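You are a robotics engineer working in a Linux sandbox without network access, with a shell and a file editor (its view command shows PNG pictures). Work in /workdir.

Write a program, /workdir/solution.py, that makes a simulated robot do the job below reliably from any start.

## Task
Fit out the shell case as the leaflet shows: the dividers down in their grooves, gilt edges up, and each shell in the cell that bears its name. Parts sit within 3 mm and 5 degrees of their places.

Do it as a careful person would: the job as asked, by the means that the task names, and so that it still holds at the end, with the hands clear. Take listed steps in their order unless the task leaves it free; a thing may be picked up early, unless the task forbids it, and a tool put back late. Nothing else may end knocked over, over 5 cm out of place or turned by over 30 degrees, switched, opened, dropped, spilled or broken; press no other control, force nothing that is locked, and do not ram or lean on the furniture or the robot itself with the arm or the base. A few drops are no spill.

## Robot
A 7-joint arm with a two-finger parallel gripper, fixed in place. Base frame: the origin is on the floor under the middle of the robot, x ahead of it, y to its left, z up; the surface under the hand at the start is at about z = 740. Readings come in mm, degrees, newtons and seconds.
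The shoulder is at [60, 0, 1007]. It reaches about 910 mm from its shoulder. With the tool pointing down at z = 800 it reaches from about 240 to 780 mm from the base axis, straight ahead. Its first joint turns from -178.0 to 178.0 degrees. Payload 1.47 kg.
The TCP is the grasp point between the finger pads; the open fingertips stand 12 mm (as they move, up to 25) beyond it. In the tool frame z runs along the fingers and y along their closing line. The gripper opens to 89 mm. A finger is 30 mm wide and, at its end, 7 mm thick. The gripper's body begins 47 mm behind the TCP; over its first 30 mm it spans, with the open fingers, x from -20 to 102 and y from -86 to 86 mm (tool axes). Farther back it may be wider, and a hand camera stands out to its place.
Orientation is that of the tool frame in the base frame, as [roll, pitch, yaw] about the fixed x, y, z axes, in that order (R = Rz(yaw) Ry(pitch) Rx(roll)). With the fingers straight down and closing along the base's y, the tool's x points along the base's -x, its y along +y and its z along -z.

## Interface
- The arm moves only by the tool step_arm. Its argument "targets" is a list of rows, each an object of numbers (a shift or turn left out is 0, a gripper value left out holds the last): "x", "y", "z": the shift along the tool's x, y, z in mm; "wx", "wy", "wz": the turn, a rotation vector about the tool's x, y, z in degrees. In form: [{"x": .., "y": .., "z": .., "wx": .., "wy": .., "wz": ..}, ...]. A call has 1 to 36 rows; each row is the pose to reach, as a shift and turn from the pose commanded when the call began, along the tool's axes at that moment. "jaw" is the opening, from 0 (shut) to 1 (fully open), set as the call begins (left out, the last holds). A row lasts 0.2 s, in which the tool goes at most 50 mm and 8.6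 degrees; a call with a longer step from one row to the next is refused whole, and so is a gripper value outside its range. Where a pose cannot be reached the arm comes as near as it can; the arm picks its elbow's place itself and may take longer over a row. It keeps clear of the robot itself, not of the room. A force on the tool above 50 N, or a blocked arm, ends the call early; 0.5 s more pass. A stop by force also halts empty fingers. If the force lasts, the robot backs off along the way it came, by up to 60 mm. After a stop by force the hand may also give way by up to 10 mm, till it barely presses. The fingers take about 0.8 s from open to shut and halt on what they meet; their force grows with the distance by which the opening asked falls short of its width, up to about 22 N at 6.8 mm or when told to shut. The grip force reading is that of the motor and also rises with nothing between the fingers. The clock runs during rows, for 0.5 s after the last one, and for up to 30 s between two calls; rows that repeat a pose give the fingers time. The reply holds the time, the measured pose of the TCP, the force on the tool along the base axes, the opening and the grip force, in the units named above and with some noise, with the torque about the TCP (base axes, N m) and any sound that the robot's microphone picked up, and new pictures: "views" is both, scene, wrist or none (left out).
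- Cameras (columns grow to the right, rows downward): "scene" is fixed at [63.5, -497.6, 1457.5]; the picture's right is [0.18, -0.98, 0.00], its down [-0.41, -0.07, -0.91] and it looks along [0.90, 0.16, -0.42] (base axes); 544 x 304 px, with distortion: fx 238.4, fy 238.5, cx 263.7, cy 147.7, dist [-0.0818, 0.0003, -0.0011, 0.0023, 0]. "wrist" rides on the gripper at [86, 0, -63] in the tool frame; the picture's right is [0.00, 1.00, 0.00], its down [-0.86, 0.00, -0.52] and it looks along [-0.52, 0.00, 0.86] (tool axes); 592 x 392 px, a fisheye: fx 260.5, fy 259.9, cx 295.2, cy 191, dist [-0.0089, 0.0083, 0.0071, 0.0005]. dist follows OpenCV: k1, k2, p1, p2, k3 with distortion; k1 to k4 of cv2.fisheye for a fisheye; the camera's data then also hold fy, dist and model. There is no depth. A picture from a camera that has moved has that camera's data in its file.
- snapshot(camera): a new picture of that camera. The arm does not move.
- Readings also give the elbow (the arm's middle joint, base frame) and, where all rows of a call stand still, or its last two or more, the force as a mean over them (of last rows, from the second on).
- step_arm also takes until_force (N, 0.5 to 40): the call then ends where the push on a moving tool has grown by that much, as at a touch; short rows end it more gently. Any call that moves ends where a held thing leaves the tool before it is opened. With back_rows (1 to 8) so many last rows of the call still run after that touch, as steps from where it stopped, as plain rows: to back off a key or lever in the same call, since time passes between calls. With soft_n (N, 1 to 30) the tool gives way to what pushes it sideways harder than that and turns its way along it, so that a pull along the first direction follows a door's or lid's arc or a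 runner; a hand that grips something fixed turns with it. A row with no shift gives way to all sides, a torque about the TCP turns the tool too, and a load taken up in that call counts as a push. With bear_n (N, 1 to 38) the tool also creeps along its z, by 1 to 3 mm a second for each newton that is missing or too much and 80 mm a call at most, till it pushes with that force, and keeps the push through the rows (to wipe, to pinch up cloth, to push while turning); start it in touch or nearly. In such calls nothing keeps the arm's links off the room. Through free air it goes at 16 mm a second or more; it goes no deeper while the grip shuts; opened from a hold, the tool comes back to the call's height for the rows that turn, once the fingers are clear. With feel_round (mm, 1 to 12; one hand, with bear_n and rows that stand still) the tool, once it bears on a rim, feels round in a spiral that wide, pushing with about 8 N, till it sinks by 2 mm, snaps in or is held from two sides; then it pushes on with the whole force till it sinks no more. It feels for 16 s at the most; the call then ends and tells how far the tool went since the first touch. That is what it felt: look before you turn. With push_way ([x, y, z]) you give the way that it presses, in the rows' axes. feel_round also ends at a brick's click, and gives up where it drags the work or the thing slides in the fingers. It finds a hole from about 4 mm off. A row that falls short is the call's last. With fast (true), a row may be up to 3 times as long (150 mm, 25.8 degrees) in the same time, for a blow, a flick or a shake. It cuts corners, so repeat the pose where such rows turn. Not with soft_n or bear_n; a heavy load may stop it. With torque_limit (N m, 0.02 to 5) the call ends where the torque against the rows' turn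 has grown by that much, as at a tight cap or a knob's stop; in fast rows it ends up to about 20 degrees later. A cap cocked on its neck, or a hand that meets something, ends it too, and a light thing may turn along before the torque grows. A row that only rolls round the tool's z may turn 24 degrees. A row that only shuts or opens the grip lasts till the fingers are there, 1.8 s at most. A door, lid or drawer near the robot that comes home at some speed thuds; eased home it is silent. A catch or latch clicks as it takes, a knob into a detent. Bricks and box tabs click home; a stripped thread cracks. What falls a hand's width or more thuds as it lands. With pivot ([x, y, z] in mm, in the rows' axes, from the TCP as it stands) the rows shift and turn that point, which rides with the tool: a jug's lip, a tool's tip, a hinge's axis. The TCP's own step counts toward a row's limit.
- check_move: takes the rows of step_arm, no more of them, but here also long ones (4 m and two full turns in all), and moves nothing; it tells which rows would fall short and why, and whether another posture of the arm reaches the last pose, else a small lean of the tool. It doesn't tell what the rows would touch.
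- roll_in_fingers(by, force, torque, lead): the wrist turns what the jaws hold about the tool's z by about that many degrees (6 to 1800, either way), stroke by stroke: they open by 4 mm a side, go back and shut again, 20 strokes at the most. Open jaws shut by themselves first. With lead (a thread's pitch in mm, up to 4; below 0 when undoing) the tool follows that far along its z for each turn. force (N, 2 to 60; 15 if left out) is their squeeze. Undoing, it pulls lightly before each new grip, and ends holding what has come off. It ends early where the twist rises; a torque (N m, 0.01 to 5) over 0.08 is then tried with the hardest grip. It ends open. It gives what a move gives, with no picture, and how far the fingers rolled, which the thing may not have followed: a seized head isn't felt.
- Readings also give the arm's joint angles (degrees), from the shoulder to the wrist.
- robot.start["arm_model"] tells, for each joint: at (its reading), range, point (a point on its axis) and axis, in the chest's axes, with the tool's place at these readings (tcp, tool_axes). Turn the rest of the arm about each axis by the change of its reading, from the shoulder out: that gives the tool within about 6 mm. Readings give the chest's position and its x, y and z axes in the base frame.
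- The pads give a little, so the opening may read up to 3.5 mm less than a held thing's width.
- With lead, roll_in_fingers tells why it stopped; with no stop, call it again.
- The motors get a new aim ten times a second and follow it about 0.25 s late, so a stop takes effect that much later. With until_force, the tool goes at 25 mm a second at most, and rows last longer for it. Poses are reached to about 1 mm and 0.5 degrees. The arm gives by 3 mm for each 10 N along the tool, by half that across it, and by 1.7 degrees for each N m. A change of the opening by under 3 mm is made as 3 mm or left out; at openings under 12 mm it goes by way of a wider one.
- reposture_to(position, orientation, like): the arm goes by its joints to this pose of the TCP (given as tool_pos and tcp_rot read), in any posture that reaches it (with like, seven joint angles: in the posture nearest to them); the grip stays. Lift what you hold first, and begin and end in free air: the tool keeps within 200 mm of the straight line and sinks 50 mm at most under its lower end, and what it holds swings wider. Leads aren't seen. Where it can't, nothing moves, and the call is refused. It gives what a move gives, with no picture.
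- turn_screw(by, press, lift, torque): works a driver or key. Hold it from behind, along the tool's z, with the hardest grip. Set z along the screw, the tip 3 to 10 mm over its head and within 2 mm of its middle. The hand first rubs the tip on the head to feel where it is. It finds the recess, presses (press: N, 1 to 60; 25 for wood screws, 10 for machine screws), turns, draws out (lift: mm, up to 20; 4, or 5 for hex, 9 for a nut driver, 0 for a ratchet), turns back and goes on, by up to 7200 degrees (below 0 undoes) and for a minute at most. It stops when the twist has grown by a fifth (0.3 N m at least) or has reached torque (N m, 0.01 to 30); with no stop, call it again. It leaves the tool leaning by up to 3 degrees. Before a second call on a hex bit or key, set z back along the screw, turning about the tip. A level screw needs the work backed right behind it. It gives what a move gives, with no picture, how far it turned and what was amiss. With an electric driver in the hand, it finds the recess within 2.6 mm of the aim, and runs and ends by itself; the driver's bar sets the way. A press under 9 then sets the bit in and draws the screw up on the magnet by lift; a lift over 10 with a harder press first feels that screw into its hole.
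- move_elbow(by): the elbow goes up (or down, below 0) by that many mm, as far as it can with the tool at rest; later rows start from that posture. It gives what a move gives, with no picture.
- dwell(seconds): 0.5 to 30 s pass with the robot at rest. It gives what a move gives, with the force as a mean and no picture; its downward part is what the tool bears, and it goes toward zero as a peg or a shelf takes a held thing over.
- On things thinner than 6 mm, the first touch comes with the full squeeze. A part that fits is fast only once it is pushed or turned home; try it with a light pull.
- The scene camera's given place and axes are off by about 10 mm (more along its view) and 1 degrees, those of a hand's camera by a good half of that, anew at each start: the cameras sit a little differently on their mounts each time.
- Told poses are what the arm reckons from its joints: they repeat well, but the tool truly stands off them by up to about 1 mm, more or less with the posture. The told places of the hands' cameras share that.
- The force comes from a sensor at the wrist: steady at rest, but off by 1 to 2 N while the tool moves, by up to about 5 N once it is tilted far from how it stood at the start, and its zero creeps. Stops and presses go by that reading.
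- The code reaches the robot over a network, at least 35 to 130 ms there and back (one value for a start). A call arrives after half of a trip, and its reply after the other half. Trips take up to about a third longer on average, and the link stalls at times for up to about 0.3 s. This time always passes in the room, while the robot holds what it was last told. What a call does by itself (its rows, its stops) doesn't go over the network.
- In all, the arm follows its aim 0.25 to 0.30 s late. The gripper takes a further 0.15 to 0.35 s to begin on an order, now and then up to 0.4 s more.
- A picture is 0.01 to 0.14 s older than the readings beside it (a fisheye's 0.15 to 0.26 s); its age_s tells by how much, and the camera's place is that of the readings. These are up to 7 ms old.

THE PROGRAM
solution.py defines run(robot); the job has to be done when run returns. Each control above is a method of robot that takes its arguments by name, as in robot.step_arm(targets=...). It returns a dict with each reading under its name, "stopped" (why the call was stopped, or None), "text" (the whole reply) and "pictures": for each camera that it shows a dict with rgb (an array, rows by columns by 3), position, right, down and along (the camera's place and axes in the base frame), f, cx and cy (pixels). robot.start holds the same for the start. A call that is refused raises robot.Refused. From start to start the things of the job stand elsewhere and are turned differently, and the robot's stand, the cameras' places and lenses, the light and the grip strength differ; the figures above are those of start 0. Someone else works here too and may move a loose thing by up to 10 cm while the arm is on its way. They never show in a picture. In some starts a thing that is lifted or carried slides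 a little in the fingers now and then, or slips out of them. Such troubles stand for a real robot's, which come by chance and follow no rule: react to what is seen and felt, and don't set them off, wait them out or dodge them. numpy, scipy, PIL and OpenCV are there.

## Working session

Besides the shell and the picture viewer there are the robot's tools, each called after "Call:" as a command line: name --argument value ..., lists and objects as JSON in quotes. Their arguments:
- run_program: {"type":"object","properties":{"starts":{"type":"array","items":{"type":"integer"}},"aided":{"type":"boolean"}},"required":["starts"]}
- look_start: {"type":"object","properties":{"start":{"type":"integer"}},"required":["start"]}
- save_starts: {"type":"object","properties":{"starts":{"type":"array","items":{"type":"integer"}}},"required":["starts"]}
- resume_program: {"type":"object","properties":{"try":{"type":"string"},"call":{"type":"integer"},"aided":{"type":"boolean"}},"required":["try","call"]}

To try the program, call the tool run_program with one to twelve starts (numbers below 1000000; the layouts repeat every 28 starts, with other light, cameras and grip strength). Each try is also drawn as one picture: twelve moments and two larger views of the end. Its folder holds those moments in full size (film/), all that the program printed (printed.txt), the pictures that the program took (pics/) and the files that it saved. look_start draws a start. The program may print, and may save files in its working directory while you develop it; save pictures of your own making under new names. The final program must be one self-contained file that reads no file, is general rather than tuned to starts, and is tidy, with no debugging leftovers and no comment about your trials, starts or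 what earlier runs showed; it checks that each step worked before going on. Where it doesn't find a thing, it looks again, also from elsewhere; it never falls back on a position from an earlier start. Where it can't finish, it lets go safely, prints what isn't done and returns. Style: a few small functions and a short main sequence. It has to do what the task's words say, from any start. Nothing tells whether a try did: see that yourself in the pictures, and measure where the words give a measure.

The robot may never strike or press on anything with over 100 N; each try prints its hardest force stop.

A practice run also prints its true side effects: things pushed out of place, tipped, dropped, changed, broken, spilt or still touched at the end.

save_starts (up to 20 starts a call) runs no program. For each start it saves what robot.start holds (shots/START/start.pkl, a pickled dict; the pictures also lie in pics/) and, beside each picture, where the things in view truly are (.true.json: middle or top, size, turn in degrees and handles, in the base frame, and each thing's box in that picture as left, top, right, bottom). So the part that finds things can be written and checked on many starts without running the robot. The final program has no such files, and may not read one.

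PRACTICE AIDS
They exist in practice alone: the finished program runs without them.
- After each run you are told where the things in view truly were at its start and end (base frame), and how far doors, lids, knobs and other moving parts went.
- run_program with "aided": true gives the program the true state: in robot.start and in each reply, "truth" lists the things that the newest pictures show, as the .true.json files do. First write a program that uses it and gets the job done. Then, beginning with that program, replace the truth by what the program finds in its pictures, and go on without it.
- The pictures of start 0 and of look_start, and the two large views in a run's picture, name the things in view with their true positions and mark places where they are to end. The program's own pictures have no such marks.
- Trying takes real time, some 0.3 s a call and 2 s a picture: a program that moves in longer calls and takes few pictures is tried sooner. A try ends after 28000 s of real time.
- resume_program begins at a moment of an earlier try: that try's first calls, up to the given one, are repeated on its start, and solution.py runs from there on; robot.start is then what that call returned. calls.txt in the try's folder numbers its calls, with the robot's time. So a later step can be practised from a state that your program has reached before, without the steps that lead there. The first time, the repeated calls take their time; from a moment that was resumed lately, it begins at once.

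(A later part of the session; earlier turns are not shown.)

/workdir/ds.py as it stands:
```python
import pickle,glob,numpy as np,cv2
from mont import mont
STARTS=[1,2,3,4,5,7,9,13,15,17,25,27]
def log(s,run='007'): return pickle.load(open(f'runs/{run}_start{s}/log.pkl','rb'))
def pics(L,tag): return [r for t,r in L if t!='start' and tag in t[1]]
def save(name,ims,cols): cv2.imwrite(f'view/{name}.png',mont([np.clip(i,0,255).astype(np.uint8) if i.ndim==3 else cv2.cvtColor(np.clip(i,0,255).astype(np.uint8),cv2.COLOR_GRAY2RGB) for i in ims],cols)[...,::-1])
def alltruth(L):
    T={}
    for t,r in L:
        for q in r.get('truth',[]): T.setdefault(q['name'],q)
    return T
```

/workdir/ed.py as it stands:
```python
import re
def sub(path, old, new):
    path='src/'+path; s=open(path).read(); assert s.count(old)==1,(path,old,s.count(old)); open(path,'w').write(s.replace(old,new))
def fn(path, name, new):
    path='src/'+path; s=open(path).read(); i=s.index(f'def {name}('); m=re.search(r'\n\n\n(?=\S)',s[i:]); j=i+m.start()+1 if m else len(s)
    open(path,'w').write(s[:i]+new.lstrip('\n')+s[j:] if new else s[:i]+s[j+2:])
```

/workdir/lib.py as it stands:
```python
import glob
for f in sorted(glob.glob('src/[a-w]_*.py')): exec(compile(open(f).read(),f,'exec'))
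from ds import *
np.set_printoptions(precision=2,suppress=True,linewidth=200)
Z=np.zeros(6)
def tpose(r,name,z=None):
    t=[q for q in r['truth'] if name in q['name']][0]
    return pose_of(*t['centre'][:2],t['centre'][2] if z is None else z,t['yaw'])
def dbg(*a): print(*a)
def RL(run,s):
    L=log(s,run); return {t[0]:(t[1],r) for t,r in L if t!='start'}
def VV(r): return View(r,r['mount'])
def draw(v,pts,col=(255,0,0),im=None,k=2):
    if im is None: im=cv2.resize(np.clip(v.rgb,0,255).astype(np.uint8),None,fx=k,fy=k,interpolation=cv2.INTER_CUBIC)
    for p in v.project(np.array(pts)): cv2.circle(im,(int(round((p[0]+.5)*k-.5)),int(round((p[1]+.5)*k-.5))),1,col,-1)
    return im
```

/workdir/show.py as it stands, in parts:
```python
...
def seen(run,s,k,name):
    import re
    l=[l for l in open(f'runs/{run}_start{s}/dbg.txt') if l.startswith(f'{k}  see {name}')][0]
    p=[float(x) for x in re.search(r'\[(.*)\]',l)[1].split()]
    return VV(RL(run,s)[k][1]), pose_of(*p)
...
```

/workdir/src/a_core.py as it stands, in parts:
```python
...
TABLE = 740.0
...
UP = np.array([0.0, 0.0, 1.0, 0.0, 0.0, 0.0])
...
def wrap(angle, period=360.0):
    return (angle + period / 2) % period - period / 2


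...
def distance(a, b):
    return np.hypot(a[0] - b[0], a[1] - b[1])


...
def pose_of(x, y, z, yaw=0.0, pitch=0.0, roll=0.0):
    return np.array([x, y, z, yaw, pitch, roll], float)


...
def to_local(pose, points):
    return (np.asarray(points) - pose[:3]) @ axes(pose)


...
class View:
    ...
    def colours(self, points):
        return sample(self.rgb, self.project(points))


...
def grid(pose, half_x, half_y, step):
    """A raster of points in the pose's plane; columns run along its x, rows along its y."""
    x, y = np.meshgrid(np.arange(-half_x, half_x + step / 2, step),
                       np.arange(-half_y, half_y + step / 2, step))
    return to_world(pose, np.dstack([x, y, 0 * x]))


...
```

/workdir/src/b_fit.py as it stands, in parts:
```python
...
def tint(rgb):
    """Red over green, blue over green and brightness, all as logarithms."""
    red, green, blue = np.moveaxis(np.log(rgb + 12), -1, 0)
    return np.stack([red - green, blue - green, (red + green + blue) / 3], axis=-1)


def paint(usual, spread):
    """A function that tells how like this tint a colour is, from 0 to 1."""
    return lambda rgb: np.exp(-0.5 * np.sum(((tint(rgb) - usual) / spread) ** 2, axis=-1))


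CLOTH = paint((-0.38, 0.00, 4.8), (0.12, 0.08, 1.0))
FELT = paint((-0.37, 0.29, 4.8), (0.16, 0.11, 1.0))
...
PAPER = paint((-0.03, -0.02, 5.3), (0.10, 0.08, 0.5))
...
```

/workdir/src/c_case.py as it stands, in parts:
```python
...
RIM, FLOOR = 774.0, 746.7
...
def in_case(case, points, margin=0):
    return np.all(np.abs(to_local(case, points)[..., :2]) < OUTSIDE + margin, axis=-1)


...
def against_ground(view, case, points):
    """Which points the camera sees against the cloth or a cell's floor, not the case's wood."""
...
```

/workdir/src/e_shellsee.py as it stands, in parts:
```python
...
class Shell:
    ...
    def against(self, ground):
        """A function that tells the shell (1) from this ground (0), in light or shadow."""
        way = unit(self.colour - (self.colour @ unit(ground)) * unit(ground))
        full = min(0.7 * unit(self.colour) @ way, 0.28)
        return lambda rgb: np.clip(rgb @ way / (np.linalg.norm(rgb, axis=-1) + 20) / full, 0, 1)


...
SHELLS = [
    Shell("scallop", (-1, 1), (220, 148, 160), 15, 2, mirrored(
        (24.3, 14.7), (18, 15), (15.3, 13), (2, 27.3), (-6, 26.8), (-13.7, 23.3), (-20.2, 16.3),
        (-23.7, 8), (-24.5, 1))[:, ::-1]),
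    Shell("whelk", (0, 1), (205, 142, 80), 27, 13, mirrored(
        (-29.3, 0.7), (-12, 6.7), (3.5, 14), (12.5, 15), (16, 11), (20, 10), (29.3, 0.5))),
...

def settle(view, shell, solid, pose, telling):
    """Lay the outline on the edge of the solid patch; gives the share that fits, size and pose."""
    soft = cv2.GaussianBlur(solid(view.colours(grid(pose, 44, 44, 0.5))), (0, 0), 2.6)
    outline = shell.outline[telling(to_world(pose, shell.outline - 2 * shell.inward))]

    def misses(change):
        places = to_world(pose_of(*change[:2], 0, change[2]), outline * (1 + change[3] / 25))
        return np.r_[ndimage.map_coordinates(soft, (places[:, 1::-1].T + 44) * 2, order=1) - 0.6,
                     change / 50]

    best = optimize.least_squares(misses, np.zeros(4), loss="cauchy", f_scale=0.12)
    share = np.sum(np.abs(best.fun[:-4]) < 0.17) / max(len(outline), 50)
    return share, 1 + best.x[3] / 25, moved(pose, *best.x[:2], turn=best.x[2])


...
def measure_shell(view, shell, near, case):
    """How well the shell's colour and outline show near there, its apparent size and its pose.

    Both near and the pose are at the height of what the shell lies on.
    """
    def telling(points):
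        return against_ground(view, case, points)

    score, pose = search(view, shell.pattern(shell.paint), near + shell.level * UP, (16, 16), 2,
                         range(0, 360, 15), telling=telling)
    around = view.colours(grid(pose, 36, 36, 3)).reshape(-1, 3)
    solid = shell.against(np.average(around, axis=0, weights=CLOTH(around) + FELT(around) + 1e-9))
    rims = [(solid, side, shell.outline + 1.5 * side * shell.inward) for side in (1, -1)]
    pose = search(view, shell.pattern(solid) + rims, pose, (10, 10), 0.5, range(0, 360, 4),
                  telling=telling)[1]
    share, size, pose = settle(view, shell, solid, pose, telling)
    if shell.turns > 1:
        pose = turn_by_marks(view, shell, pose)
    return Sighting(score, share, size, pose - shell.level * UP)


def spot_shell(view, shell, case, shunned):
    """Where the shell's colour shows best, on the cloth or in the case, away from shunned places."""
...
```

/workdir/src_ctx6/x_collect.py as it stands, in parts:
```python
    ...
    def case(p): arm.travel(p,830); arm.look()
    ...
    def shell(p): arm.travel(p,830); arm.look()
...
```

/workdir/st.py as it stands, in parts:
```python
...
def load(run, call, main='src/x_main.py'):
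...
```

Call:
run_program --starts '[119,120,123,126,129,118]' --aided true

```text
start 119: the program ran to its end; ended at 579 s after 359 calls; force stops 0; side effects: none; picture: runs/032_start119/film.png
truly, at the start (base frame, mm): shell case middle [605.0, 0.0, 757.0], turned -90.0 degrees; long divider middle [553.0, 331.0, 760.0], turned 8.0 degrees; long divider middle [560.0, 283.0, 760.0], turned 8.0 degrees; short divider middle [567.0, 236.0, 760.0], turned 8.0 degrees; short divider middle [574.0, 188.0, 760.0], turned 8.0 degrees; small scallop shell middle [830.0, -319.0, 747.0], turned -6.0 degrees; small whelk shell middle [630.0, -299.0, 753.0], turned 5.0 degrees; small cockle shell middle [795.0, -186.0, 750.0], turned 119.0 degrees; small cowrie shell middle [399.0, -282.0, 750.0], turned -137.0 degrees; small red starfish middle [679.0, -204.0, 747.0], turned 78.0 degrees; small moon snail shell middle [759.0, -388.0, 750.0], turned -11.0 degrees; small turret shell middle [425.0, -83.0, 749.0], turned -41.0 degrees; small urchin shell middle [562.0, -360.0, 751.0], turned -156.0 degrees; small olive shell middle [772.0, -87.0, 750.0], turned -34.0 degrees
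truly, at the end (base frame, mm): shell case middle [605.0, 0.0, 757.0], turned -90.0 degrees; long divider middle [639.0, 0.0, 760.0], turned 90.0 degrees; long divider middle [570.0, 0.0, 760.0], turned 90.0 degrees; short divider middle [605.0, -40.0, 760.0], turned 0.0 degrees; short divider middle [605.0, 40.0, 760.0], turned 0.0 degrees; small scallop shell middle [533.0, 60.0, 767.0], turned 45.0 degrees; small whelk shell middle [571.0, 168.0, 756.0], turned 23.0 degrees; small cockle shell middle [543.0, -71.0, 755.0], turned 85.0 degrees; small cowrie shell middle [399.0, -282.0, 750.0], turned -137.0 degrees; small red starfish middle [618.0, -4.0, 768.0], turned 15.0 degrees; small moon snail shell middle [759.0, -388.0, 750.0], turned -11.0 degrees; small turret shell middle [605.0, -57.0, 753.0], turned -9.0 degrees; small urchin shell middle [545.0, 12.0, 757.0], turned 179.0 degrees; small olive shell middle [655.0, -54.0, 769.0], turned -40.0 degrees; divider block middle [563.0, 259.0, 747.0], turned 8.0 degrees; shell case leaflet middle [955.0, -54.0, 873.0], turned -91.0 degrees

start 120: the program ran to its end; ended at 614 s after 380 calls; force stops 0; side effects: none; picture: runs/032_start120/film.png
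truly, at the start (base frame, mm): shell case middle [430.0, 340.0, 757.0], turned -90.0 degrees; long divider middle [460.0, 663.0, 760.0], turned -4.0 degrees; long divider middle [457.0, 615.0, 760.0], turned -4.0 degrees; short divider middle [453.0, 567.0, 760.0], turned -4.0 degrees; short divider middle [449.0, 519.0, 760.0], turned -4.0 degrees; small scallop shell middle [458.0, 95.0, 747.0], turned -31.0 degrees; small whelk shell middle [760.0, 66.0, 753.0], turned -169.0 degrees; small cockle shell middle [436.0, -62.0, 750.0], turned 135.0 degrees; small cowrie shell middle [364.0, 51.0, 750.0], turned -122.0 degrees; small red starfish middle [634.0, -53.0, 747.0], turned -98.0 degrees; small moon snail shell middle [627.0, 50.0, 750.0], turned 130.0 degrees; small turret shell middle [604.0, 319.0, 749.0], turned -3.0 degrees; small urchin shell middle [670.0, 128.0, 751.0], turned 171.0 degrees; small olive shell middle [661.0, 229.0, 750.0], turned -146.0 degrees
truly, at the end (base frame, mm): shell case middle [430.0, 340.0, 757.0], turned -90.0 degrees; long divider middle [464.0, 341.0, 760.0], turned 90.0 degrees; long divider middle [395.0, 340.0, 760.0], turned 90.0 degrees; short divider middle [430.0, 300.0, 760.0], turned 0.0 degrees; short divider middle [430.0, 381.0, 760.0], turned 0.0 degrees; small scallop shell middle [458.0, 95.0, 747.0], turned -31.0 degrees; small whelk shell middle [413.0, 441.0, 769.0], turned -53.0 degrees; small cockle shell middle [367.0, 266.0, 756.0], turned -174.0 degrees; small cowrie shell middle [455.0, 232.0, 784.0], turned -124.0 degrees; small red starfish middle [431.0, 411.0, 753.0], turned 156.0 degrees; small moon snail shell middle [366.0, 356.0, 756.0], turned 118.0 degrees; small turret shell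 middle [604.0, 319.0, 749.0], turned -3.0 degrees; small urchin shell middle [513.0, 262.0, 758.0], turned 85.0 degrees; small olive shell middle [348.0, 432.0, 755.0], turned 124.0 degrees; divider block middle [455.0, 591.0, 747.0], turned -4.0 degrees

start 123: the program ran to its end; ended at 651 s after 429 calls; force stops 0; side effects: none; picture: runs/032_start123/film.png
truly, at the start (base frame, mm): shell case middle [552.0, 139.0, 757.0], turned -89.0 degrees; long divider middle [538.0, 483.0, 760.0], turned -12.0 degrees; long divider middle [528.0, 436.0, 760.0], turned -12.0 degrees; short divider middle [519.0, 389.0, 760.0], turned -12.0 degrees; short divider middle [509.0, 342.0, 760.0], turned -12.0 degrees; small scallop shell middle [403.0, -186.0, 747.0], turned -81.0 degrees; small whelk shell middle [744.0, 248.0, 753.0], turned -128.0 degrees; small cockle shell middle [724.0, 37.0, 750.0], turned -146.0 degrees; small cowrie shell middle [517.0, -72.0, 750.0], turned 28.0 degrees; small red starfish middle [623.0, -137.0, 747.0], turned -140.0 degrees; small moon snail shell middle [593.0, -254.0, 750.0], turned 92.0 degrees; small turret shell middle [739.0, -38.0, 749.0], turned 13.0 degrees; small urchin shell middle [744.0, -134.0, 751.0], turned 132.0 degrees; small olive shell middle [375.0, 177.0, 750.0], turned 15.0 degrees
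truly, at the end (base frame, mm): shell case middle [552.0, 140.0, 757.0], turned -89.0 degrees; long divider middle [586.0, 141.0, 760.0], turned 91.0 degrees; long divider middle [518.0, 140.0, 760.0], turned 91.0 degrees; short divider middle [553.0, 100.0, 760.0], turned 1.0 degrees; short divider middle [551.0, 181.0, 760.0], turned 1.0 degrees; small scallop shell middle [563.0, 150.0, 770.0], turned -65.0 degrees; small whelk shell middle [635.0, 46.0, 755.0], turned 132.0 degrees; small cockle shell middle [490.0, 153.0, 769.0], turned -55.0 degrees; small cowrie shell middle [489.0, 238.0, 757.0], turned -162.0 degrees; small red starfish middle [587.0, 85.0, 781.0], turned -14.0 degrees; small moon snail shell middle [405.0, 153.0, 750.0], turned -109.0 degrees; small turret shell middle [638.0, 247.0, 768.0], turned 68.0 degrees; small urchin shell middle [744.0, -134.0, 751.0], turned 132.0 degrees; small olive shell middle [368.0, 181.0, 750.0], turned 24.0 degrees; divider block middle [523.0, 413.0, 747.0], turned -12.0 degrees; shell case leaflet middle [896.0, 168.0, 873.0], turned -88.0 degrees

start 126: the program ran to its end; ended at 621 s after 377 calls; force stops 0; side effects: none; picture: runs/032_start126/film.png
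truly, at the start (base frame, mm): shell case middle [546.0, 155.0, 757.0], turned -94.0 degrees; long divider middle [474.0, 495.0, 760.0], turned 28.0 degrees; long divider middle [496.0, 453.0, 760.0], turned 28.0 degrees; short divider middle [519.0, 410.0, 760.0], turned 28.0 degrees; short divider middle [541.0, 368.0, 760.0], turned 28.0 degrees; small scallop shell middle [339.0, -148.0, 747.0], turned 105.0 degrees; small whelk shell middle [636.0, -44.0, 753.0], turned -100.0 degrees; small cockle shell middle [351.0, -9.0, 750.0], turned -146.0 degrees; small cowrie shell middle [501.0, -216.0, 750.0], turned 82.0 degrees; small red starfish middle [822.0, -128.0, 747.0], turned 60.0 degrees; small moon snail shell middle [612.0, -265.0, 750.0], turned 78.0 degrees; small turret shell middle [537.0, -115.0, 749.0], turned -56.0 degrees; small urchin shell middle [425.0, -28.0, 751.0], turned 3.0 degrees; small olive shell middle [658.0, -186.0, 750.0], turned -23.0 degrees
truly, at the end (base frame, mm): shell case middle [546.0, 155.0, 757.0], turned -94.0 degrees; long divider middle [580.0, 152.0, 760.0], turned 86.0 degrees; long divider middle [511.0, 158.0, 760.0], turned 86.0 degrees; short divider middle [543.0, 115.0, 760.0], turned -4.0 degrees; short divider middle [549.0, 195.0, 760.0], turned 176.0 degrees; small scallop shell middle [339.0, -148.0, 747.0], turned 105.0 degrees; small whelk shell middle [478.0, 92.0, 759.0], turned -137.0 degrees; small cockle shell middle [351.0, -9.0, 750.0], turned -146.0 degrees; small cowrie shell middle [612.0, 170.0, 761.0], turned 99.0 degrees; small red starfish middle [553.0, 240.0, 752.0], turned -180.0 degrees; small moon snail shell middle [597.0, 76.0, 756.0], turned 50.0 degrees; small turret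 shell middle [537.0, 228.0, 759.0], turned -78.0 degrees; small urchin shell middle [549.0, 155.0, 757.0], turned 45.0 degrees; small olive shell middle [488.0, 66.0, 756.0], turned 62.0 degrees; divider block middle [507.0, 432.0, 747.0], turned 28.0 degrees; shell case leaflet middle [846.0, 175.0, 873.0], turned -84.0 degrees

start 129: the program ran to its end; ended at 705 s after 447 calls; force stops 0; side effects: none; picture: runs/032_start129/film.png
truly, at the start (base frame, mm): shell case middle [560.0, 146.0, 757.0], turned -88.0 degrees; long divider middle [505.0, 494.0, 760.0], turned 26.0 degrees; long divider middle [526.0, 451.0, 760.0], turned 26.0 degrees; short divider middle [547.0, 408.0, 760.0], turned 26.0 degrees; short divider middle [568.0, 365.0, 760.0], turned 26.0 degrees; small scallop shell middle [275.0, 98.0, 747.0], turned -64.0 degrees; small whelk shell middle [739.0, 207.0, 753.0], turned 81.0 degrees; small cockle shell middle [435.0, -242.0, 750.0], turned -145.0 degrees; small cowrie shell middle [625.0, -126.0, 750.0], turned 67.0 degrees; small red starfish middle [741.0, -56.0, 747.0], turned 154.0 degrees; small moon snail shell middle [746.0, 39.0, 750.0], turned 72.0 degrees; small turret shell middle [465.0, -75.0, 749.0], turned -144.0 degrees; small urchin shell middle [543.0, -49.0, 751.0], turned -37.0 degrees; small olive shell middle [263.0, -44.0, 750.0], turned 80.0 degrees; divider block middle [537.0, 429.0, 747.0], turned 26.0 degrees
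truly, at the end (base frame, mm): shell case middle [561.0, 147.0, 757.0], turned -88.0 degrees; long divider middle [596.0, 147.0, 760.0], turned 92.0 degrees; long divider middle [527.0, 145.0, 760.0], turned 91.0 degrees; short divider middle [563.0, 106.0, 760.0], turned 2.0 degrees; short divider middle [561.0, 187.0, 760.0], turned 2.0 degrees; small scallop shell middle [612.0, 152.0, 769.0], turned 60.0 degrees; small whelk shell middle [548.0, 52.0, 764.0], turned 40.0 degrees; small cockle shell middle [472.0, -191.0, 750.0], turned -127.0 degrees; small cowrie shell middle [524.0, 300.0, 753.0], turned 37.0 degrees; small red starfish middle [557.0, 312.0, 748.0], turned 31.0 degrees; small moon snail shell middle [500.0, 210.0, 756.0], turned -140.0 degrees; small turret shell middle [465.0, -75.0, 749.0], turned -144.0 degrees; small urchin shell middle [543.0, -49.0, 751.0], turned -37.0 degrees; small olive shell middle [491.0, 248.0, 757.0], turned 26.0 degrees; divider block middle [537.0, 430.0, 747.0], turned 26.0 degrees; shell case leaflet middle [904.0, 106.0, 873.0], turned -88.0 degrees

start 118: the program ran to its end; ended at 769 s after 513 calls; force stops 0; side effects: none; picture: runs/032_start118/film.png
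truly, at the start (base frame, mm): shell case middle [597.0, 209.0, 757.0], turned -89.0 degrees; long divider middle [503.0, 546.0, 760.0], turned 8.0 degrees; long divider middle [510.0, 498.0, 760.0], turned 8.0 degrees; short divider middle [516.0, 451.0, 760.0], turned 8.0 degrees; short divider middle [523.0, 403.0, 760.0], turned 8.0 degrees; small scallop shell middle [746.0, -13.0, 747.0], turned 5.0 degrees; small whelk shell middle [493.0, -15.0, 753.0], turned -108.0 degrees; small cockle shell middle [642.0, 0.0, 750.0], turned 114.0 degrees; small cowrie shell middle [547.0, -190.0, 750.0], turned -142.0 degrees; small red starfish middle [769.0, 229.0, 747.0], turned 125.0 degrees; small moon snail shell middle [590.0, -109.0, 750.0], turned -139.0 degrees; small turret shell middle [566.0, -18.0, 749.0], turned 78.0 degrees; small urchin shell middle [413.0, -128.0, 751.0], turned 166.0 degrees; small olive shell middle [670.0, -238.0, 750.0], turned -139.0 degrees
truly, at the end (base frame, mm): shell case middle [597.0, 209.0, 757.0], turned -89.0 degrees; long divider middle [631.0, 210.0, 760.0], turned 91.0 degrees; long divider middle [562.0, 208.0, 760.0], turned 91.0 degrees; short divider middle [597.0, 169.0, 760.0], turned 1.0 degrees; short divider middle [560.0, 435.0, 755.0], turned 58.0 degrees; small scallop shell middle [666.0, 124.0, 753.0], turned 61.0 degrees; small whelk shell middle [547.0, 201.0, 755.0], turned -114.0 degrees; small cockle shell middle [526.0, 244.0, 755.0], turned 144.0 degrees; small cowrie shell middle [520.0, 279.0, 756.0], turned -174.0 degrees; small red starfish middle [599.0, 245.0, 752.0], turned 39.0 degrees; small moon snail shell middle [608.0, 288.0, 756.0], turned -82.0 degrees; small turret shell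 middle [566.0, -18.0, 749.0], turned 78.0 degrees; small urchin shell middle [413.0, -128.0, 751.0], turned 166.0 degrees; small olive shell middle [671.0, 154.0, 757.0], turned -180.0 degrees; divider block middle [513.0, 474.0, 747.0], turned 8.0 degrees; shell case leaflet middle [933.0, 129.0, 873.0], turned -90.0 degrees
```

```bash
cd /workdir && grep -H -E "DROP|TROUBLE|LOST|SURVEYED" runs/032_*/dbg.txt | sed 's/runs.032_start//; s/.dbg.txt//' | cut -c1-130; python - <<'P'
from lib import *
ims=[]
for s in (119,120,123,126,129,118):
    L=RL('032',s); r=L[max(L)][1]; v=VV(r); c=tpose(r,'shell case',765); c[3]=-90+wrap(c[3]+90,90)*1
    c=tpose(r,'shell case',765)
    ims.append(v.colours(grid(c,150,130,0.7))[::-1]*1.2)
save('drops',ims,3)
P
```

```text
118:188 TROUBLE the short divider is no longer where it was
118:253 TROUBLE the divider does not go into its groove
118:295 LOST 429.4 fit_divider>aim_divider>travel [587.4 400.1 829.7  51.5  24.9   0.1] gap 0.0
118:295 TROUBLE the arm stopped on its way: stopped in row 6: the held thing left the tool; the commanded pose is now the measured
118:326 TROUBLE there is no short divider in the rack
118:354 TROUBLE there is no short divider in the rack
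118:373 SURVEYED
118:391 DROP whelk cell [ 0. -1.] off [ 6.9 19. ] z 8 yaw -25 tilt 132
118:411 DROP starfish cell [-0. -0.] off [-32.   -1.2] z 6 yaw 124 tilt 157
118:429 DROP moon snail cell [-1.  0.] off [ 2.3 12.9] z 9 yaw 7 tilt 158
118:449 DROP cowrie cell [-1. -1.] off [10.3 -6.3] z 9 yaw -85 tilt 0
118:471 DROP scallop cell [1. 1.] off [ 1.5 -1.6] z 6 yaw 152 tilt 0
118:491 DROP cockle cell [-0. -1.] off [-36.5  -1.1] z 8 yaw -127 tilt 163
118:511 DROP olive cell [1. 1.] off [-24.4   3.9] z 10 yaw -91 tilt 41
119:226 SURVEYED
119:244 DROP urchin cell [-0. -1.] off [-11.5   8.7] z 10 yaw -91 tilt 180
119:265 DROP turret cell [ 1. -0.] off [-26.5 -10.4] z 21 yaw 78 tilt 68
119:283 DROP starfish cell [1. 1.] off [-36.5 -33.4] z 34 yaw 77 tilt 0
119:301 DROP scallop cell [-1. -1.] off [21.5 -3.3] z 20 yaw 136 tilt 44
119:321 DROP olive cell [1. 1.] off [-26.5 -19.4] z 22 yaw 50 tilt 69
119:339 DROP cockle cell [ 1. -1.] off [-9.5  6.6] z 8 yaw 175 tilt 163
119:357 DROP whelk cell [-1. -0.] off [-86.5 -34.3] z 9 yaw 113 tilt 90
120:240 SURVEYED
120:258 DROP moon snail cell [-0. -1.] off [-15.9   5.4] z 9 yaw -152 tilt 0
120:278 DROP urchin cell [1. 1.] off [-0.8 14.3] z 12 yaw 177 tilt 151
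120:296 DROP olive cell [-1. -1.] off [-10.9 -12.6] z 8 yaw -146 tilt 178
120:314 DROP cockle cell [ 1. -1.] off [-6.9  6.3] z 9 yaw -84 tilt 0
120:338 DROP starfish cell [-1.  0.] off [9.1 0.4] z 6 yaw -119 tilt 157
120:358 DROP cowrie cell [1. 0.] off [27.1 25.3] z 37 yaw -34 tilt 0
120:378 DROP whelk cell [-1. -0.] off [-19.9 -16.6] z 22 yaw 37 tilt 29
123:140 TROUBLE the divider does not go into its groove
123:290 SURVEYED
123:309 DROP moon snail cell [-0. -1.] off [-28.  -17.5] z 37 yaw -45 tilt 1
123:329 DROP cockle cell [-0. -1.] off [-14.4   8.2] z 24 yaw 31 tilt 55
123:351 DROP scallop cell [-0.  0.] off [-10.6  12.1] z 23 yaw 24 tilt 59
123:369 DROP turret cell [-1.  1.] off [-24.8  20.4] z 21 yaw 157 tilt 86
123:387 DROP starfish cell [1. 1.] off [-26.  -33.5] z 34 yaw 77 tilt 0
123:407 DROP cowrie cell [-1. -1.] off [-19.4   9.2] z 10 yaw -73 tilt 174
123:427 DROP whelk cell [1. 1.] off [14.1 12.5] z 8 yaw -139 tilt 162
126:236 SURVEYED
126:256 DROP starfish cell [-1.  0.] off [-4.4  3. ] z 6 yaw -85 tilt 157
126:276 DROP urchin cell [-0.  0.] off [-0.2  3.2] z 10 yaw 139 tilt 180
126:296 DROP whelk cell [ 1. -1.] off [-12.3   8. ] z 12 yaw -36 tilt 0
126:316 DROP olive cell [ 1. -1.] off [12.  17.8] z 9 yaw 156 tilt 90
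126:337 DROP cowrie cell [-0.  1.] off [-19.8  -3.1] z 14 yaw -167 tilt 146
126:355 DROP moon snail cell [1. 1.] off [ -5.9 -12.2] z 9 yaw 144 tilt 180
126:375 DROP turret cell [-1. -0.] off [  8.9 -14.1] z 12 yaw 16 tilt 83
129:278 TROUBLE the divider does not go into its groove
129:310 SURVEYED
129:323 LOST 494.9 travel [ 475.6 -178.7  811.8  -26.1   -0.    -0.1] gap 34.8
129:323 TROUBLE the arm stopped on its way: stopped in row 4: the held thing left the tool; the commanded pose is now the measured
129:343 DROP starfish cell [-1. -0.] off [-82.5  -4.2] z 0 yaw 149 tilt 157
129:362 DROP moon snail cell [-1. -1.] off [-1.7 13.7] z 9 yaw -28 tilt 157
129:386 DROP scallop cell [-0.  1.] off [ -4.  -17.3] z 22 yaw 149 tilt 46
129:406 DROP olive cell [-1. -1.] off [-22.    2.2] z 10 yaw 115 tilt 56
129:427 DROP whelk cell [ 1. -0.] off [ 13.4 -14.8] z 18 yaw 129 tilt 123
129:445 DROP cowrie cell [-1. -0.] off [-73.2 -32.5] z 6 yaw 126 tilt 119
```

View /workdir/view/drops.png

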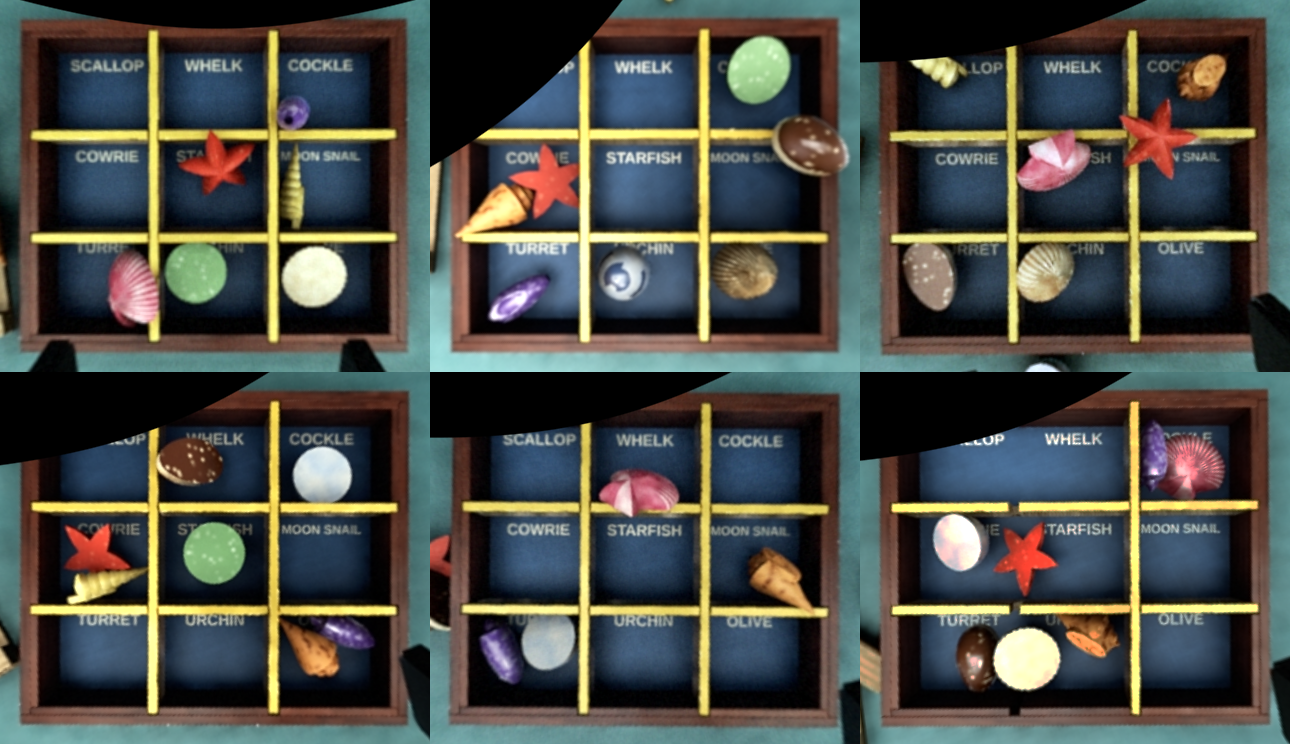

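```bash
cd /workdir && cp -r src src_ctx7 && python - <<'P'
from ed import *
sub('e_shellsee.py','''    around = view.colours(grid(pose, 36, 36, 3)).reshape(-1, 3)
    solid = shell.against(np.average(around, axis=0, weights=CLOTH(around) + FELT(around) + 1e-9))
''','''    solid = shell.against(ground_colour(view, pose))
''')
sub('e_shellsee.py','''def settle(view''','''def ground_colour(view, pose):
    around = view.colours(grid(pose, 36, 36, 3)).reshape(-1, 3)
    return np.average(around, axis=0, weights=CLOTH(around) + FELT(around) + 1e-9)


def settle(view''')
open('src/e_shellsee.py','a').write('''

def silhouette(bench, view, shell, near):
    """The points that the shell covers as seen from above, however it lies; no lettering."""
    points = grid(near + 12 * UP, 50, 50, 1)
    colours, away = view.colours(points), np.linalg.norm((points - near[:3])[..., :2], axis=-1)
    solid = shell.against(ground_colour(view, near))(colours) > 0.6
    solid &= against_ground(view, bench.case, points) & (CLOTH(colours) + FELT(colours) < 0.3)
    for other, pose in bench.shells.items():
        if other is not shell:
            solid &= ((np.linalg.norm(points - pose[:3], axis=-1) > 38)
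                      | (shell.paint(colours) > other.paint(colours)))
    thick = ndimage.distance_transform_edt(solid) > 4.2
    solid &= ndimage.distance_transform_edt(~thick) < np.where(PAPER(colours) > 0.1, 4.5, 12)
    parts = ndimage.label(ndimage.distance_transform_edt(~solid) < 9)[0] * solid
    weights = np.bincount(parts[solid], np.exp(-away[solid] / 10), minlength=1)
    return points[solid & (parts == weights.argmax())]
''')
P
cat > t1.py <<'P'
from lib import *
import re,types
S={s.name:s for s in SHELLS}
ims=[]
for s in (119,120,123,126,129):
    L=RL('032',s); ST=pickle.load(open(f'runs/032_start{s}/states.pkl','rb'))
    for l in open(f'runs/032_start{s}/dbg.txt'):
        m=re.match(r'(\d+) DROP (.*) cell',l)
        if not m: continue
        k,sh=int(m[1]),S[m[2]]; r=L[k][1]; v=VV(r); b=types.SimpleNamespace(case=np.array(ST[k]['case']),shells={S[n]:np.array(p) for n,p in ST[k]['shells'].items()})
        for o in SHELLS:
            if any(o.name in q['name'] for q in r['truth']): b.shells[o]=tpose(r,o.name)
        t=tpose(r,sh.name); near=pose_of(*t[:2],FLOOR if in_case(b.case,t[:3]) else TABLE,b.case[3])
        sc,sp=spot_shell(v,sh,b.case,[p for o,p in b.shells.items() if o is not sh])
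        pts=silhouette(b,v,sh,near)
        print(s,k,sh.name,'spot',round(sc,2),round(distance(sp,t)),'area',len(pts))
        p=near+12*UP; im=np.clip(v.colours(grid(p,50,50,0.55))*1.2,0,255).astype(np.uint8)[:180,:180].copy()
        m=np.zeros((180,180),np.uint8)
        for q in to_local(p,pts): cv2.circle(m,(int((q[0]+50)/.55),int((q[1]+50)/.55)),1,1,-1)
        m=cv2.morphologyEx(m,cv2.MORPH_CLOSE,np.ones((3,3)))
        cv2.drawContours(im,cv2.findContours(m,cv2.RETR_LIST,cv2.CHAIN_APPROX_NONE)[0],-1,(0,255,0),1)
        ims.append(im[::-1].copy())
save('sil',ims,7)
P
python t1.py | paste - - -
```

```text
119 244 urchin spot 0.81 5 area 1545	119 265 turret spot 0.53 3 area 585	119 283 starfish spot 0.3 7 area 1027
119 301 scallop spot 0.39 3 area 1367	119 321 olive spot 0.3 3 area 531	119 339 cockle spot 0.3 4 area 1848
119 357 whelk spot 0.17 5 area 5827	120 258 moon snail spot 0.57 0 area 1077	120 278 urchin spot 0.71 3 area 1528
120 296 olive spot 0.34 2 area 817	120 314 cockle spot 0.75 1 area 1514	120 338 starfish spot 0.65 5 area 1312
120 358 cowrie spot 0.32 7 area 590	120 378 whelk spot 0.55 3 area 973	123 309 moon snail spot 0.57 6 area 649
123 329 cockle spot 0.54 5 area 1284	123 351 scallop spot 0.31 5 area 1331	123 369 turret spot 0.57 7 area 645
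123 387 starfish spot 0.3 6 area 877	123 407 cowrie spot 0.05 3 area 1220	123 427 whelk spot 0.64 5 area 1059
126 256 starfish spot 0.69 6 area 1302	126 276 urchin spot 0.66 2 area 1717	126 296 whelk spot 0.58 3 area 1082
126 316 olive spot 0.33 4 area 872	126 337 cowrie spot 0.65 4 area 1233	126 355 moon snail spot 0.7 3 area 1463
126 375 turret spot 0.51 18 area 741	129 343 starfish spot 0.54 5 area 4398	129 362 moon snail spot 0.78 4 area 1430
129 386 scallop spot 0.16 8 area 1199	129 406 olive spot 0.38 0 area 837	129 427 whelk spot 0.65 4 area 1090
129 445 cowrie spot 0.07 243 area 3261		
```

View /workdir/view/sil.png

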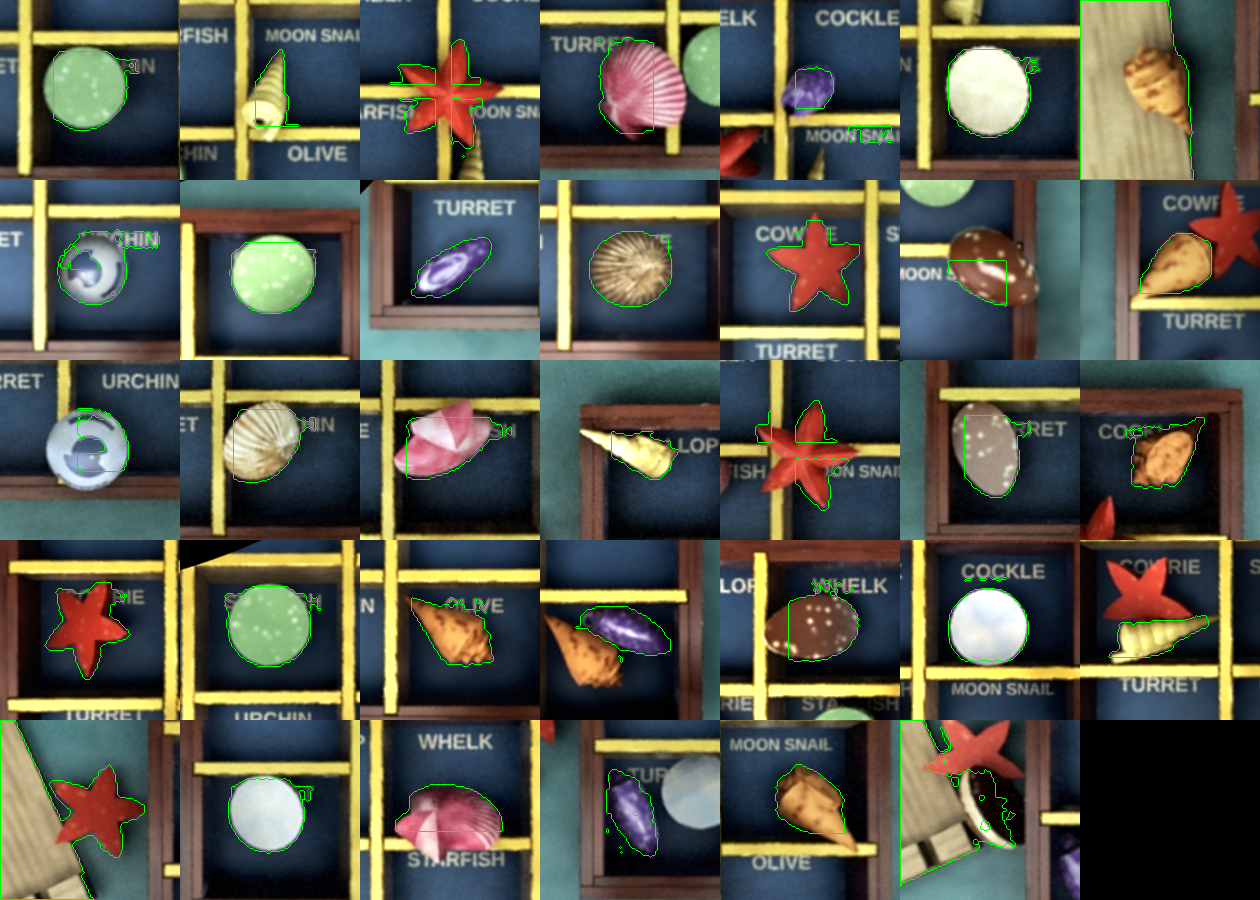

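```bash
cd /workdir && python - <<'P'
from ed import *
fn('e_shellsee.py','silhouette','''def silhouette(bench, view, shell, near):
    """The points that the shell covers as seen from above, however it lies."""
    points = grid(near + 12 * UP, 60, 60, 1)
    colours, away = view.colours(points), np.linalg.norm((points - near[:3])[..., :2], axis=-1)
    solid = (shell.against(ground_colour(view, near))(colours) > 0.6) & (away < 36)
    solid &= against_ground(view, bench.case, points) & (CLOTH(colours) + FELT(colours) < 0.3)
    solid &= (np.abs(to_local(bench.rack_middle, points)[..., :2]) > [90, 100]).any(axis=-1)
    for other, pose in bench.shells.items():
        if other is not shell:
            solid &= ((np.linalg.norm(points - pose[:3], axis=-1) > 38)
                      | (shell.paint(colours) > other.paint(colours)))
    core = (ndimage.distance_transform_edt(solid) > 4.5) & (away < 24) | (away < 3)
    beyond = ndimage.distance_transform_edt(~core)
    labels = np.select([core, beyond < 4, away < 40], [cv2.GC_FGD, cv2.GC_PR_FGD, cv2.GC_PR_BGD])
    labels = cv2.grabCut(np.uint8(np.sqrt(colours.clip(0, 255)) * 15.9), np.uint8(labels), None,
                         None, None, 3, cv2.GC_INIT_WITH_MASK)[0]
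    parts = ndimage.label(ndimage.binary_opening(labels % 2, np.ones((3, 3))))[0]
    return points[(parts == parts[away < 3].max()) & (parts > 0)]
''')
P
sed -i 's/b=types.SimpleNamespace(case=/b=types.SimpleNamespace(rack_middle=np.array(ST[k]["rack_middle"]),case=/' t1.py; time python t1.py > /dev/null
```

```text
real	0m5.533s
user	0m5.460s
sys	0m0.393s
```

View /workdir/view/sil.png

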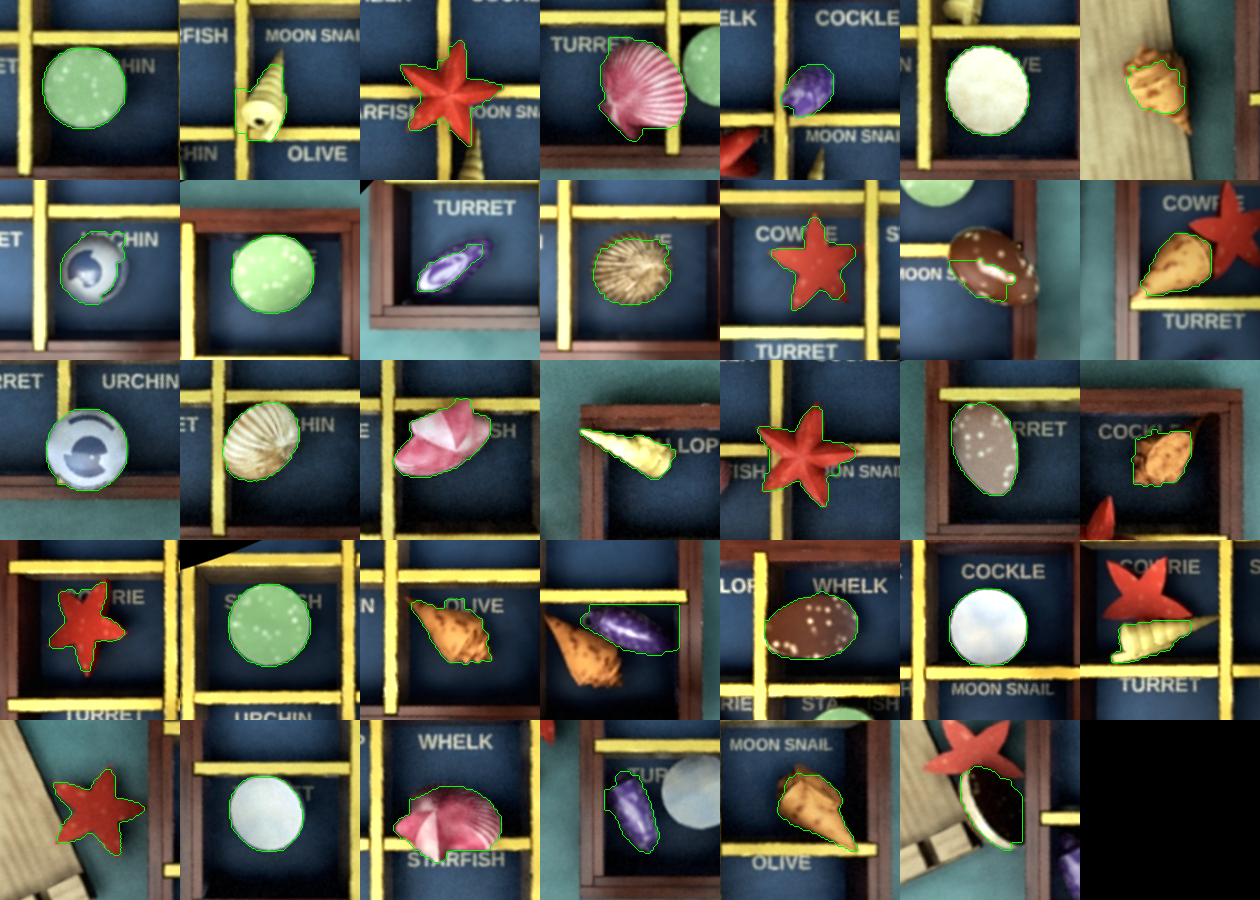

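```bash
cd /workdir && python - <<'P'
from ed import *
sub('e_shellsee.py','''    beyond = ndimage.distance_transform_edt(~core)
    labels = np.select([core, beyond < 4, away < 40], [cv2.GC_FGD, cv2.GC_PR_FGD, cv2.GC_PR_BGD])
    labels = cv2.grabCut(np.uint8(np.sqrt(colours.clip(0, 255)) * 15.9), np.uint8(labels), None,
                         None, None, 3, cv2.GC_INIT_WITH_MASK)[0]
''','''    likely = solid & (PAPER(colours) < 0.1) | (shell.paint(colours) > 0.3) & (away < 30)
    labels = np.select([core, likely, away < 40], [cv2.GC_FGD, cv2.GC_PR_FGD, cv2.GC_PR_BGD])
    shades = np.clip((tint(colours) - [0, 0, 4.2]) * [90, 90, 40] + 128, 0, 255)
    labels = cv2.grabCut(np.uint8(shades), np.uint8(labels), None, None, None, 2,
                         cv2.GC_INIT_WITH_MASK)[0]
''')
P
python t1.py > /dev/null
```

```text
(no output)
```

View /workdir/view/sil.png

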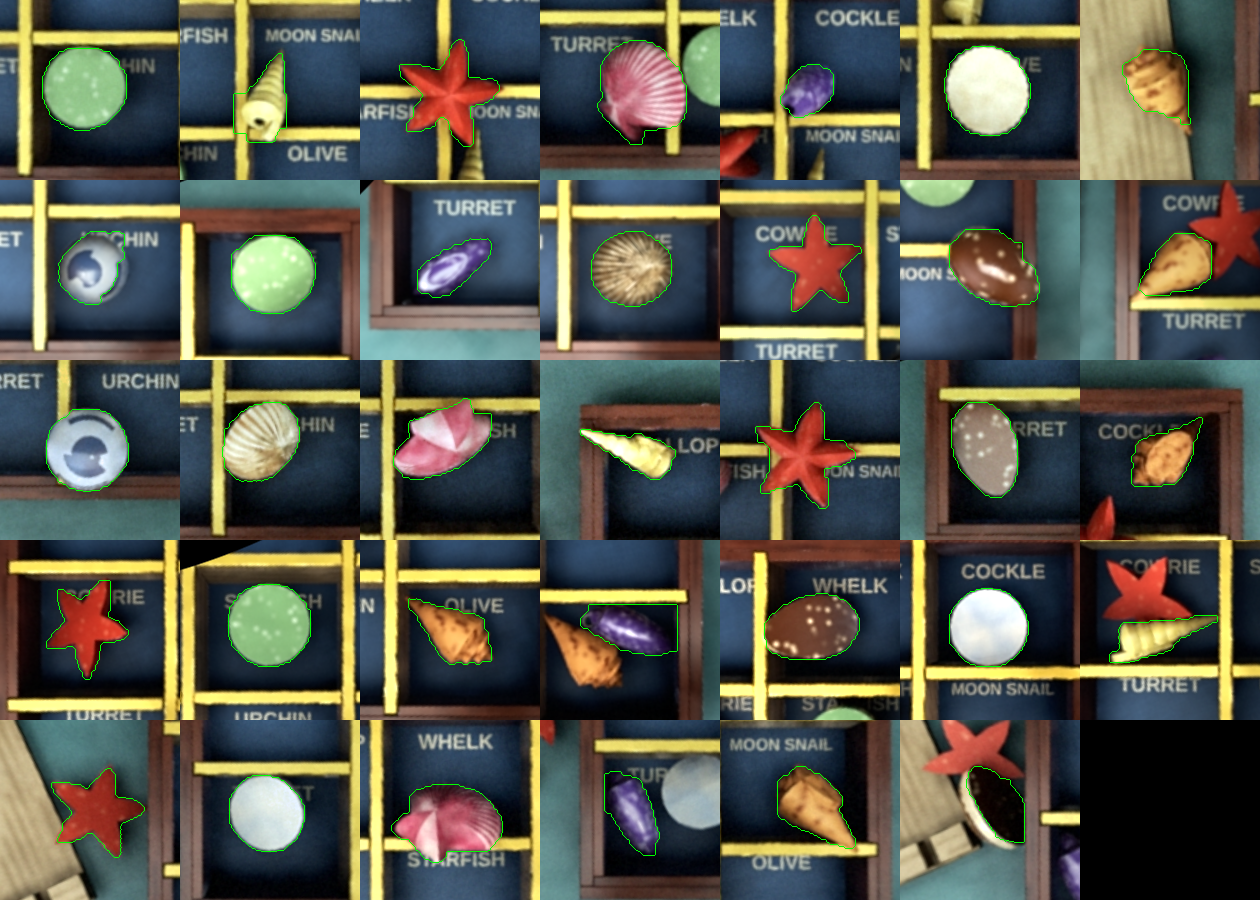

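```bash
cd /workdir && cat >> t1.py <<'P'
P
sed -i "s/print(s,k,sh.name,'spot'.*/q=[q for q in r['truth'] if sh.name in q['name']][0]; c=np.median(v.colours(pts[None])[0],axis=0); print(sh.name[:6],q['tilt'],round(sc,2),c.astype(int),(tint(c)-tint(sh.colour)).round(2))/" t1.py; python t1.py | sort | paste - -
cat > t2.py <<'P'
from lib import *
import glob,re
S={s.name:s for s in SHELLS}; sh=S['olive']; ims=[]
for d in sorted(glob.glob('runs/027_*'))[:12]+sorted(glob.glob('runs/032_*')):
    run,s=d[5:8],int(d.split('start')[1]); L=RL(run,s); n=0
    for l in open(d+'/dbg.txt'):
        m=re.match(r'(\d+)  see olive',l)
        if m and run=='027' and n<1 or run=='032' and re.match(r'(\d+) DROP olive',l):
            k=int(l.split()[0]); r=L[k][1]; v=VV(r); n+=1
            near=tpose(r,'olive',FLOOR) if run=='032' else pose_of(*[float(x) for x in re.findall(r'\[([^\]]*)\]',l)[-1].split()][:3])
            ST=pickle.load(open(d+'/states.pkl','rb')); seen=measure_shell(v,sh,near*[1,1,1,0,0,0],np.array(ST[k]['case']))
            im=np.clip(v.colours(grid(seen.pose+16*UP,32,16,0.25))*1.3,0,255).astype(np.uint8)[::-1].copy()
            cv2.putText(im,f"{s} {l.split()[-1] if run=='032' else ''} {seen.share:.2f}",(2,14),0,0.5,(255,255,0),1); ims.append(im)
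save('olive',ims,5)
P
python t2.py
```

```text
cockle 0 0.75 [137 117  84] [ 0.05 -0.03 -0.21]	cockle 163 0.3 [202 205 180] [-0.11  0.15  0.31]
cockle 55 0.54 [165 159 127] [-0.06  0.06  0.06]	cowrie 0 0.32 [95 60 42] [ 0.04 -0.07  0.02]
cowrie 119 0.07 [9 2 1] [ 0.03  0.14 -1.51]	cowrie 146 0.65 [90 54 42] [ 0.07  0.01 -0.02]
cowrie 174 0.05 [133 119 106] [-0.26  0.12  0.59]	moon s 0 0.57 [107 117 125] [ 0.01 -0.01 -0.37]
moon s 1 0.57 [133 149 163] [-0.01  0.01 -0.15]	moon s 157 0.78 [176 187 186] [ 0.03 -0.08  0.05]
moon s 180 0.7 [192 197 196] [ 0.07 -0.07  0.1 ]	olive 178 0.34 [ 92  77 131] [-0.03  0.01 -0.23]
olive 56 0.38 [62 51 90] [-0.02  0.03 -0.57]	olive 69 0.3 [ 73  59 104] [-0.01  0.03 -0.44]
olive 90 0.33 [37 27 47] [ 0.06 -0.03 -1.04]	scallo 44 0.39 [161 100 109] [ 0.07  0.01 -0.33]
scallo 46 0.16 [148  76  87] [ 0.23  0.05 -0.5 ]	scallo 59 0.31 [171 104 118] [ 0.08  0.04 -0.28]
starfi 0 0.3 [144  46  35] [-0.14  0.01  0.03]	starfi 0 0.3 [154  47  34] [-0.1  -0.05  0.05]
starfi 157 0.54 [125  37  28] [-0.11 -0.02 -0.12]	starfi 157 0.65 [152  54  43] [-0.23  0.03  0.15]
starfi 157 0.69 [141  38  28] [-0.02 -0.03 -0.08]	turret 68 0.53 [169 160  87] [ 0.02 -0.12 -0.25]
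turret 83 0.51 [171 154  82] [ 0.06 -0.14 -0.28]	turret 86 0.57 [207 195 120] [ 0.02 -0.02 -0.03]
urchin 151 0.71 [161 202 139] [ 0.01 -0.07  0.13]	urchin 180 0.66 [118 160 107] [-0.05 -0.09 -0.11]
urchin 180 0.81 [123 165 116] [-0.05 -0.05 -0.07]	whelk 0 0.58 [157  95  50] [ 0.11 -0.03 -0.33]
whelk 123 0.65 [150 100  53] [ 0.02 -0.02 -0.31]	whelk 162 0.64 [162 106  59] [ 0.04  0.01 -0.24]
whelk 29 0.55 [169 124  66] [-0.06 -0.04 -0.15]	whelk 90 0.17 [152 104  53] [-0.   -0.06 -0.3 ]
```

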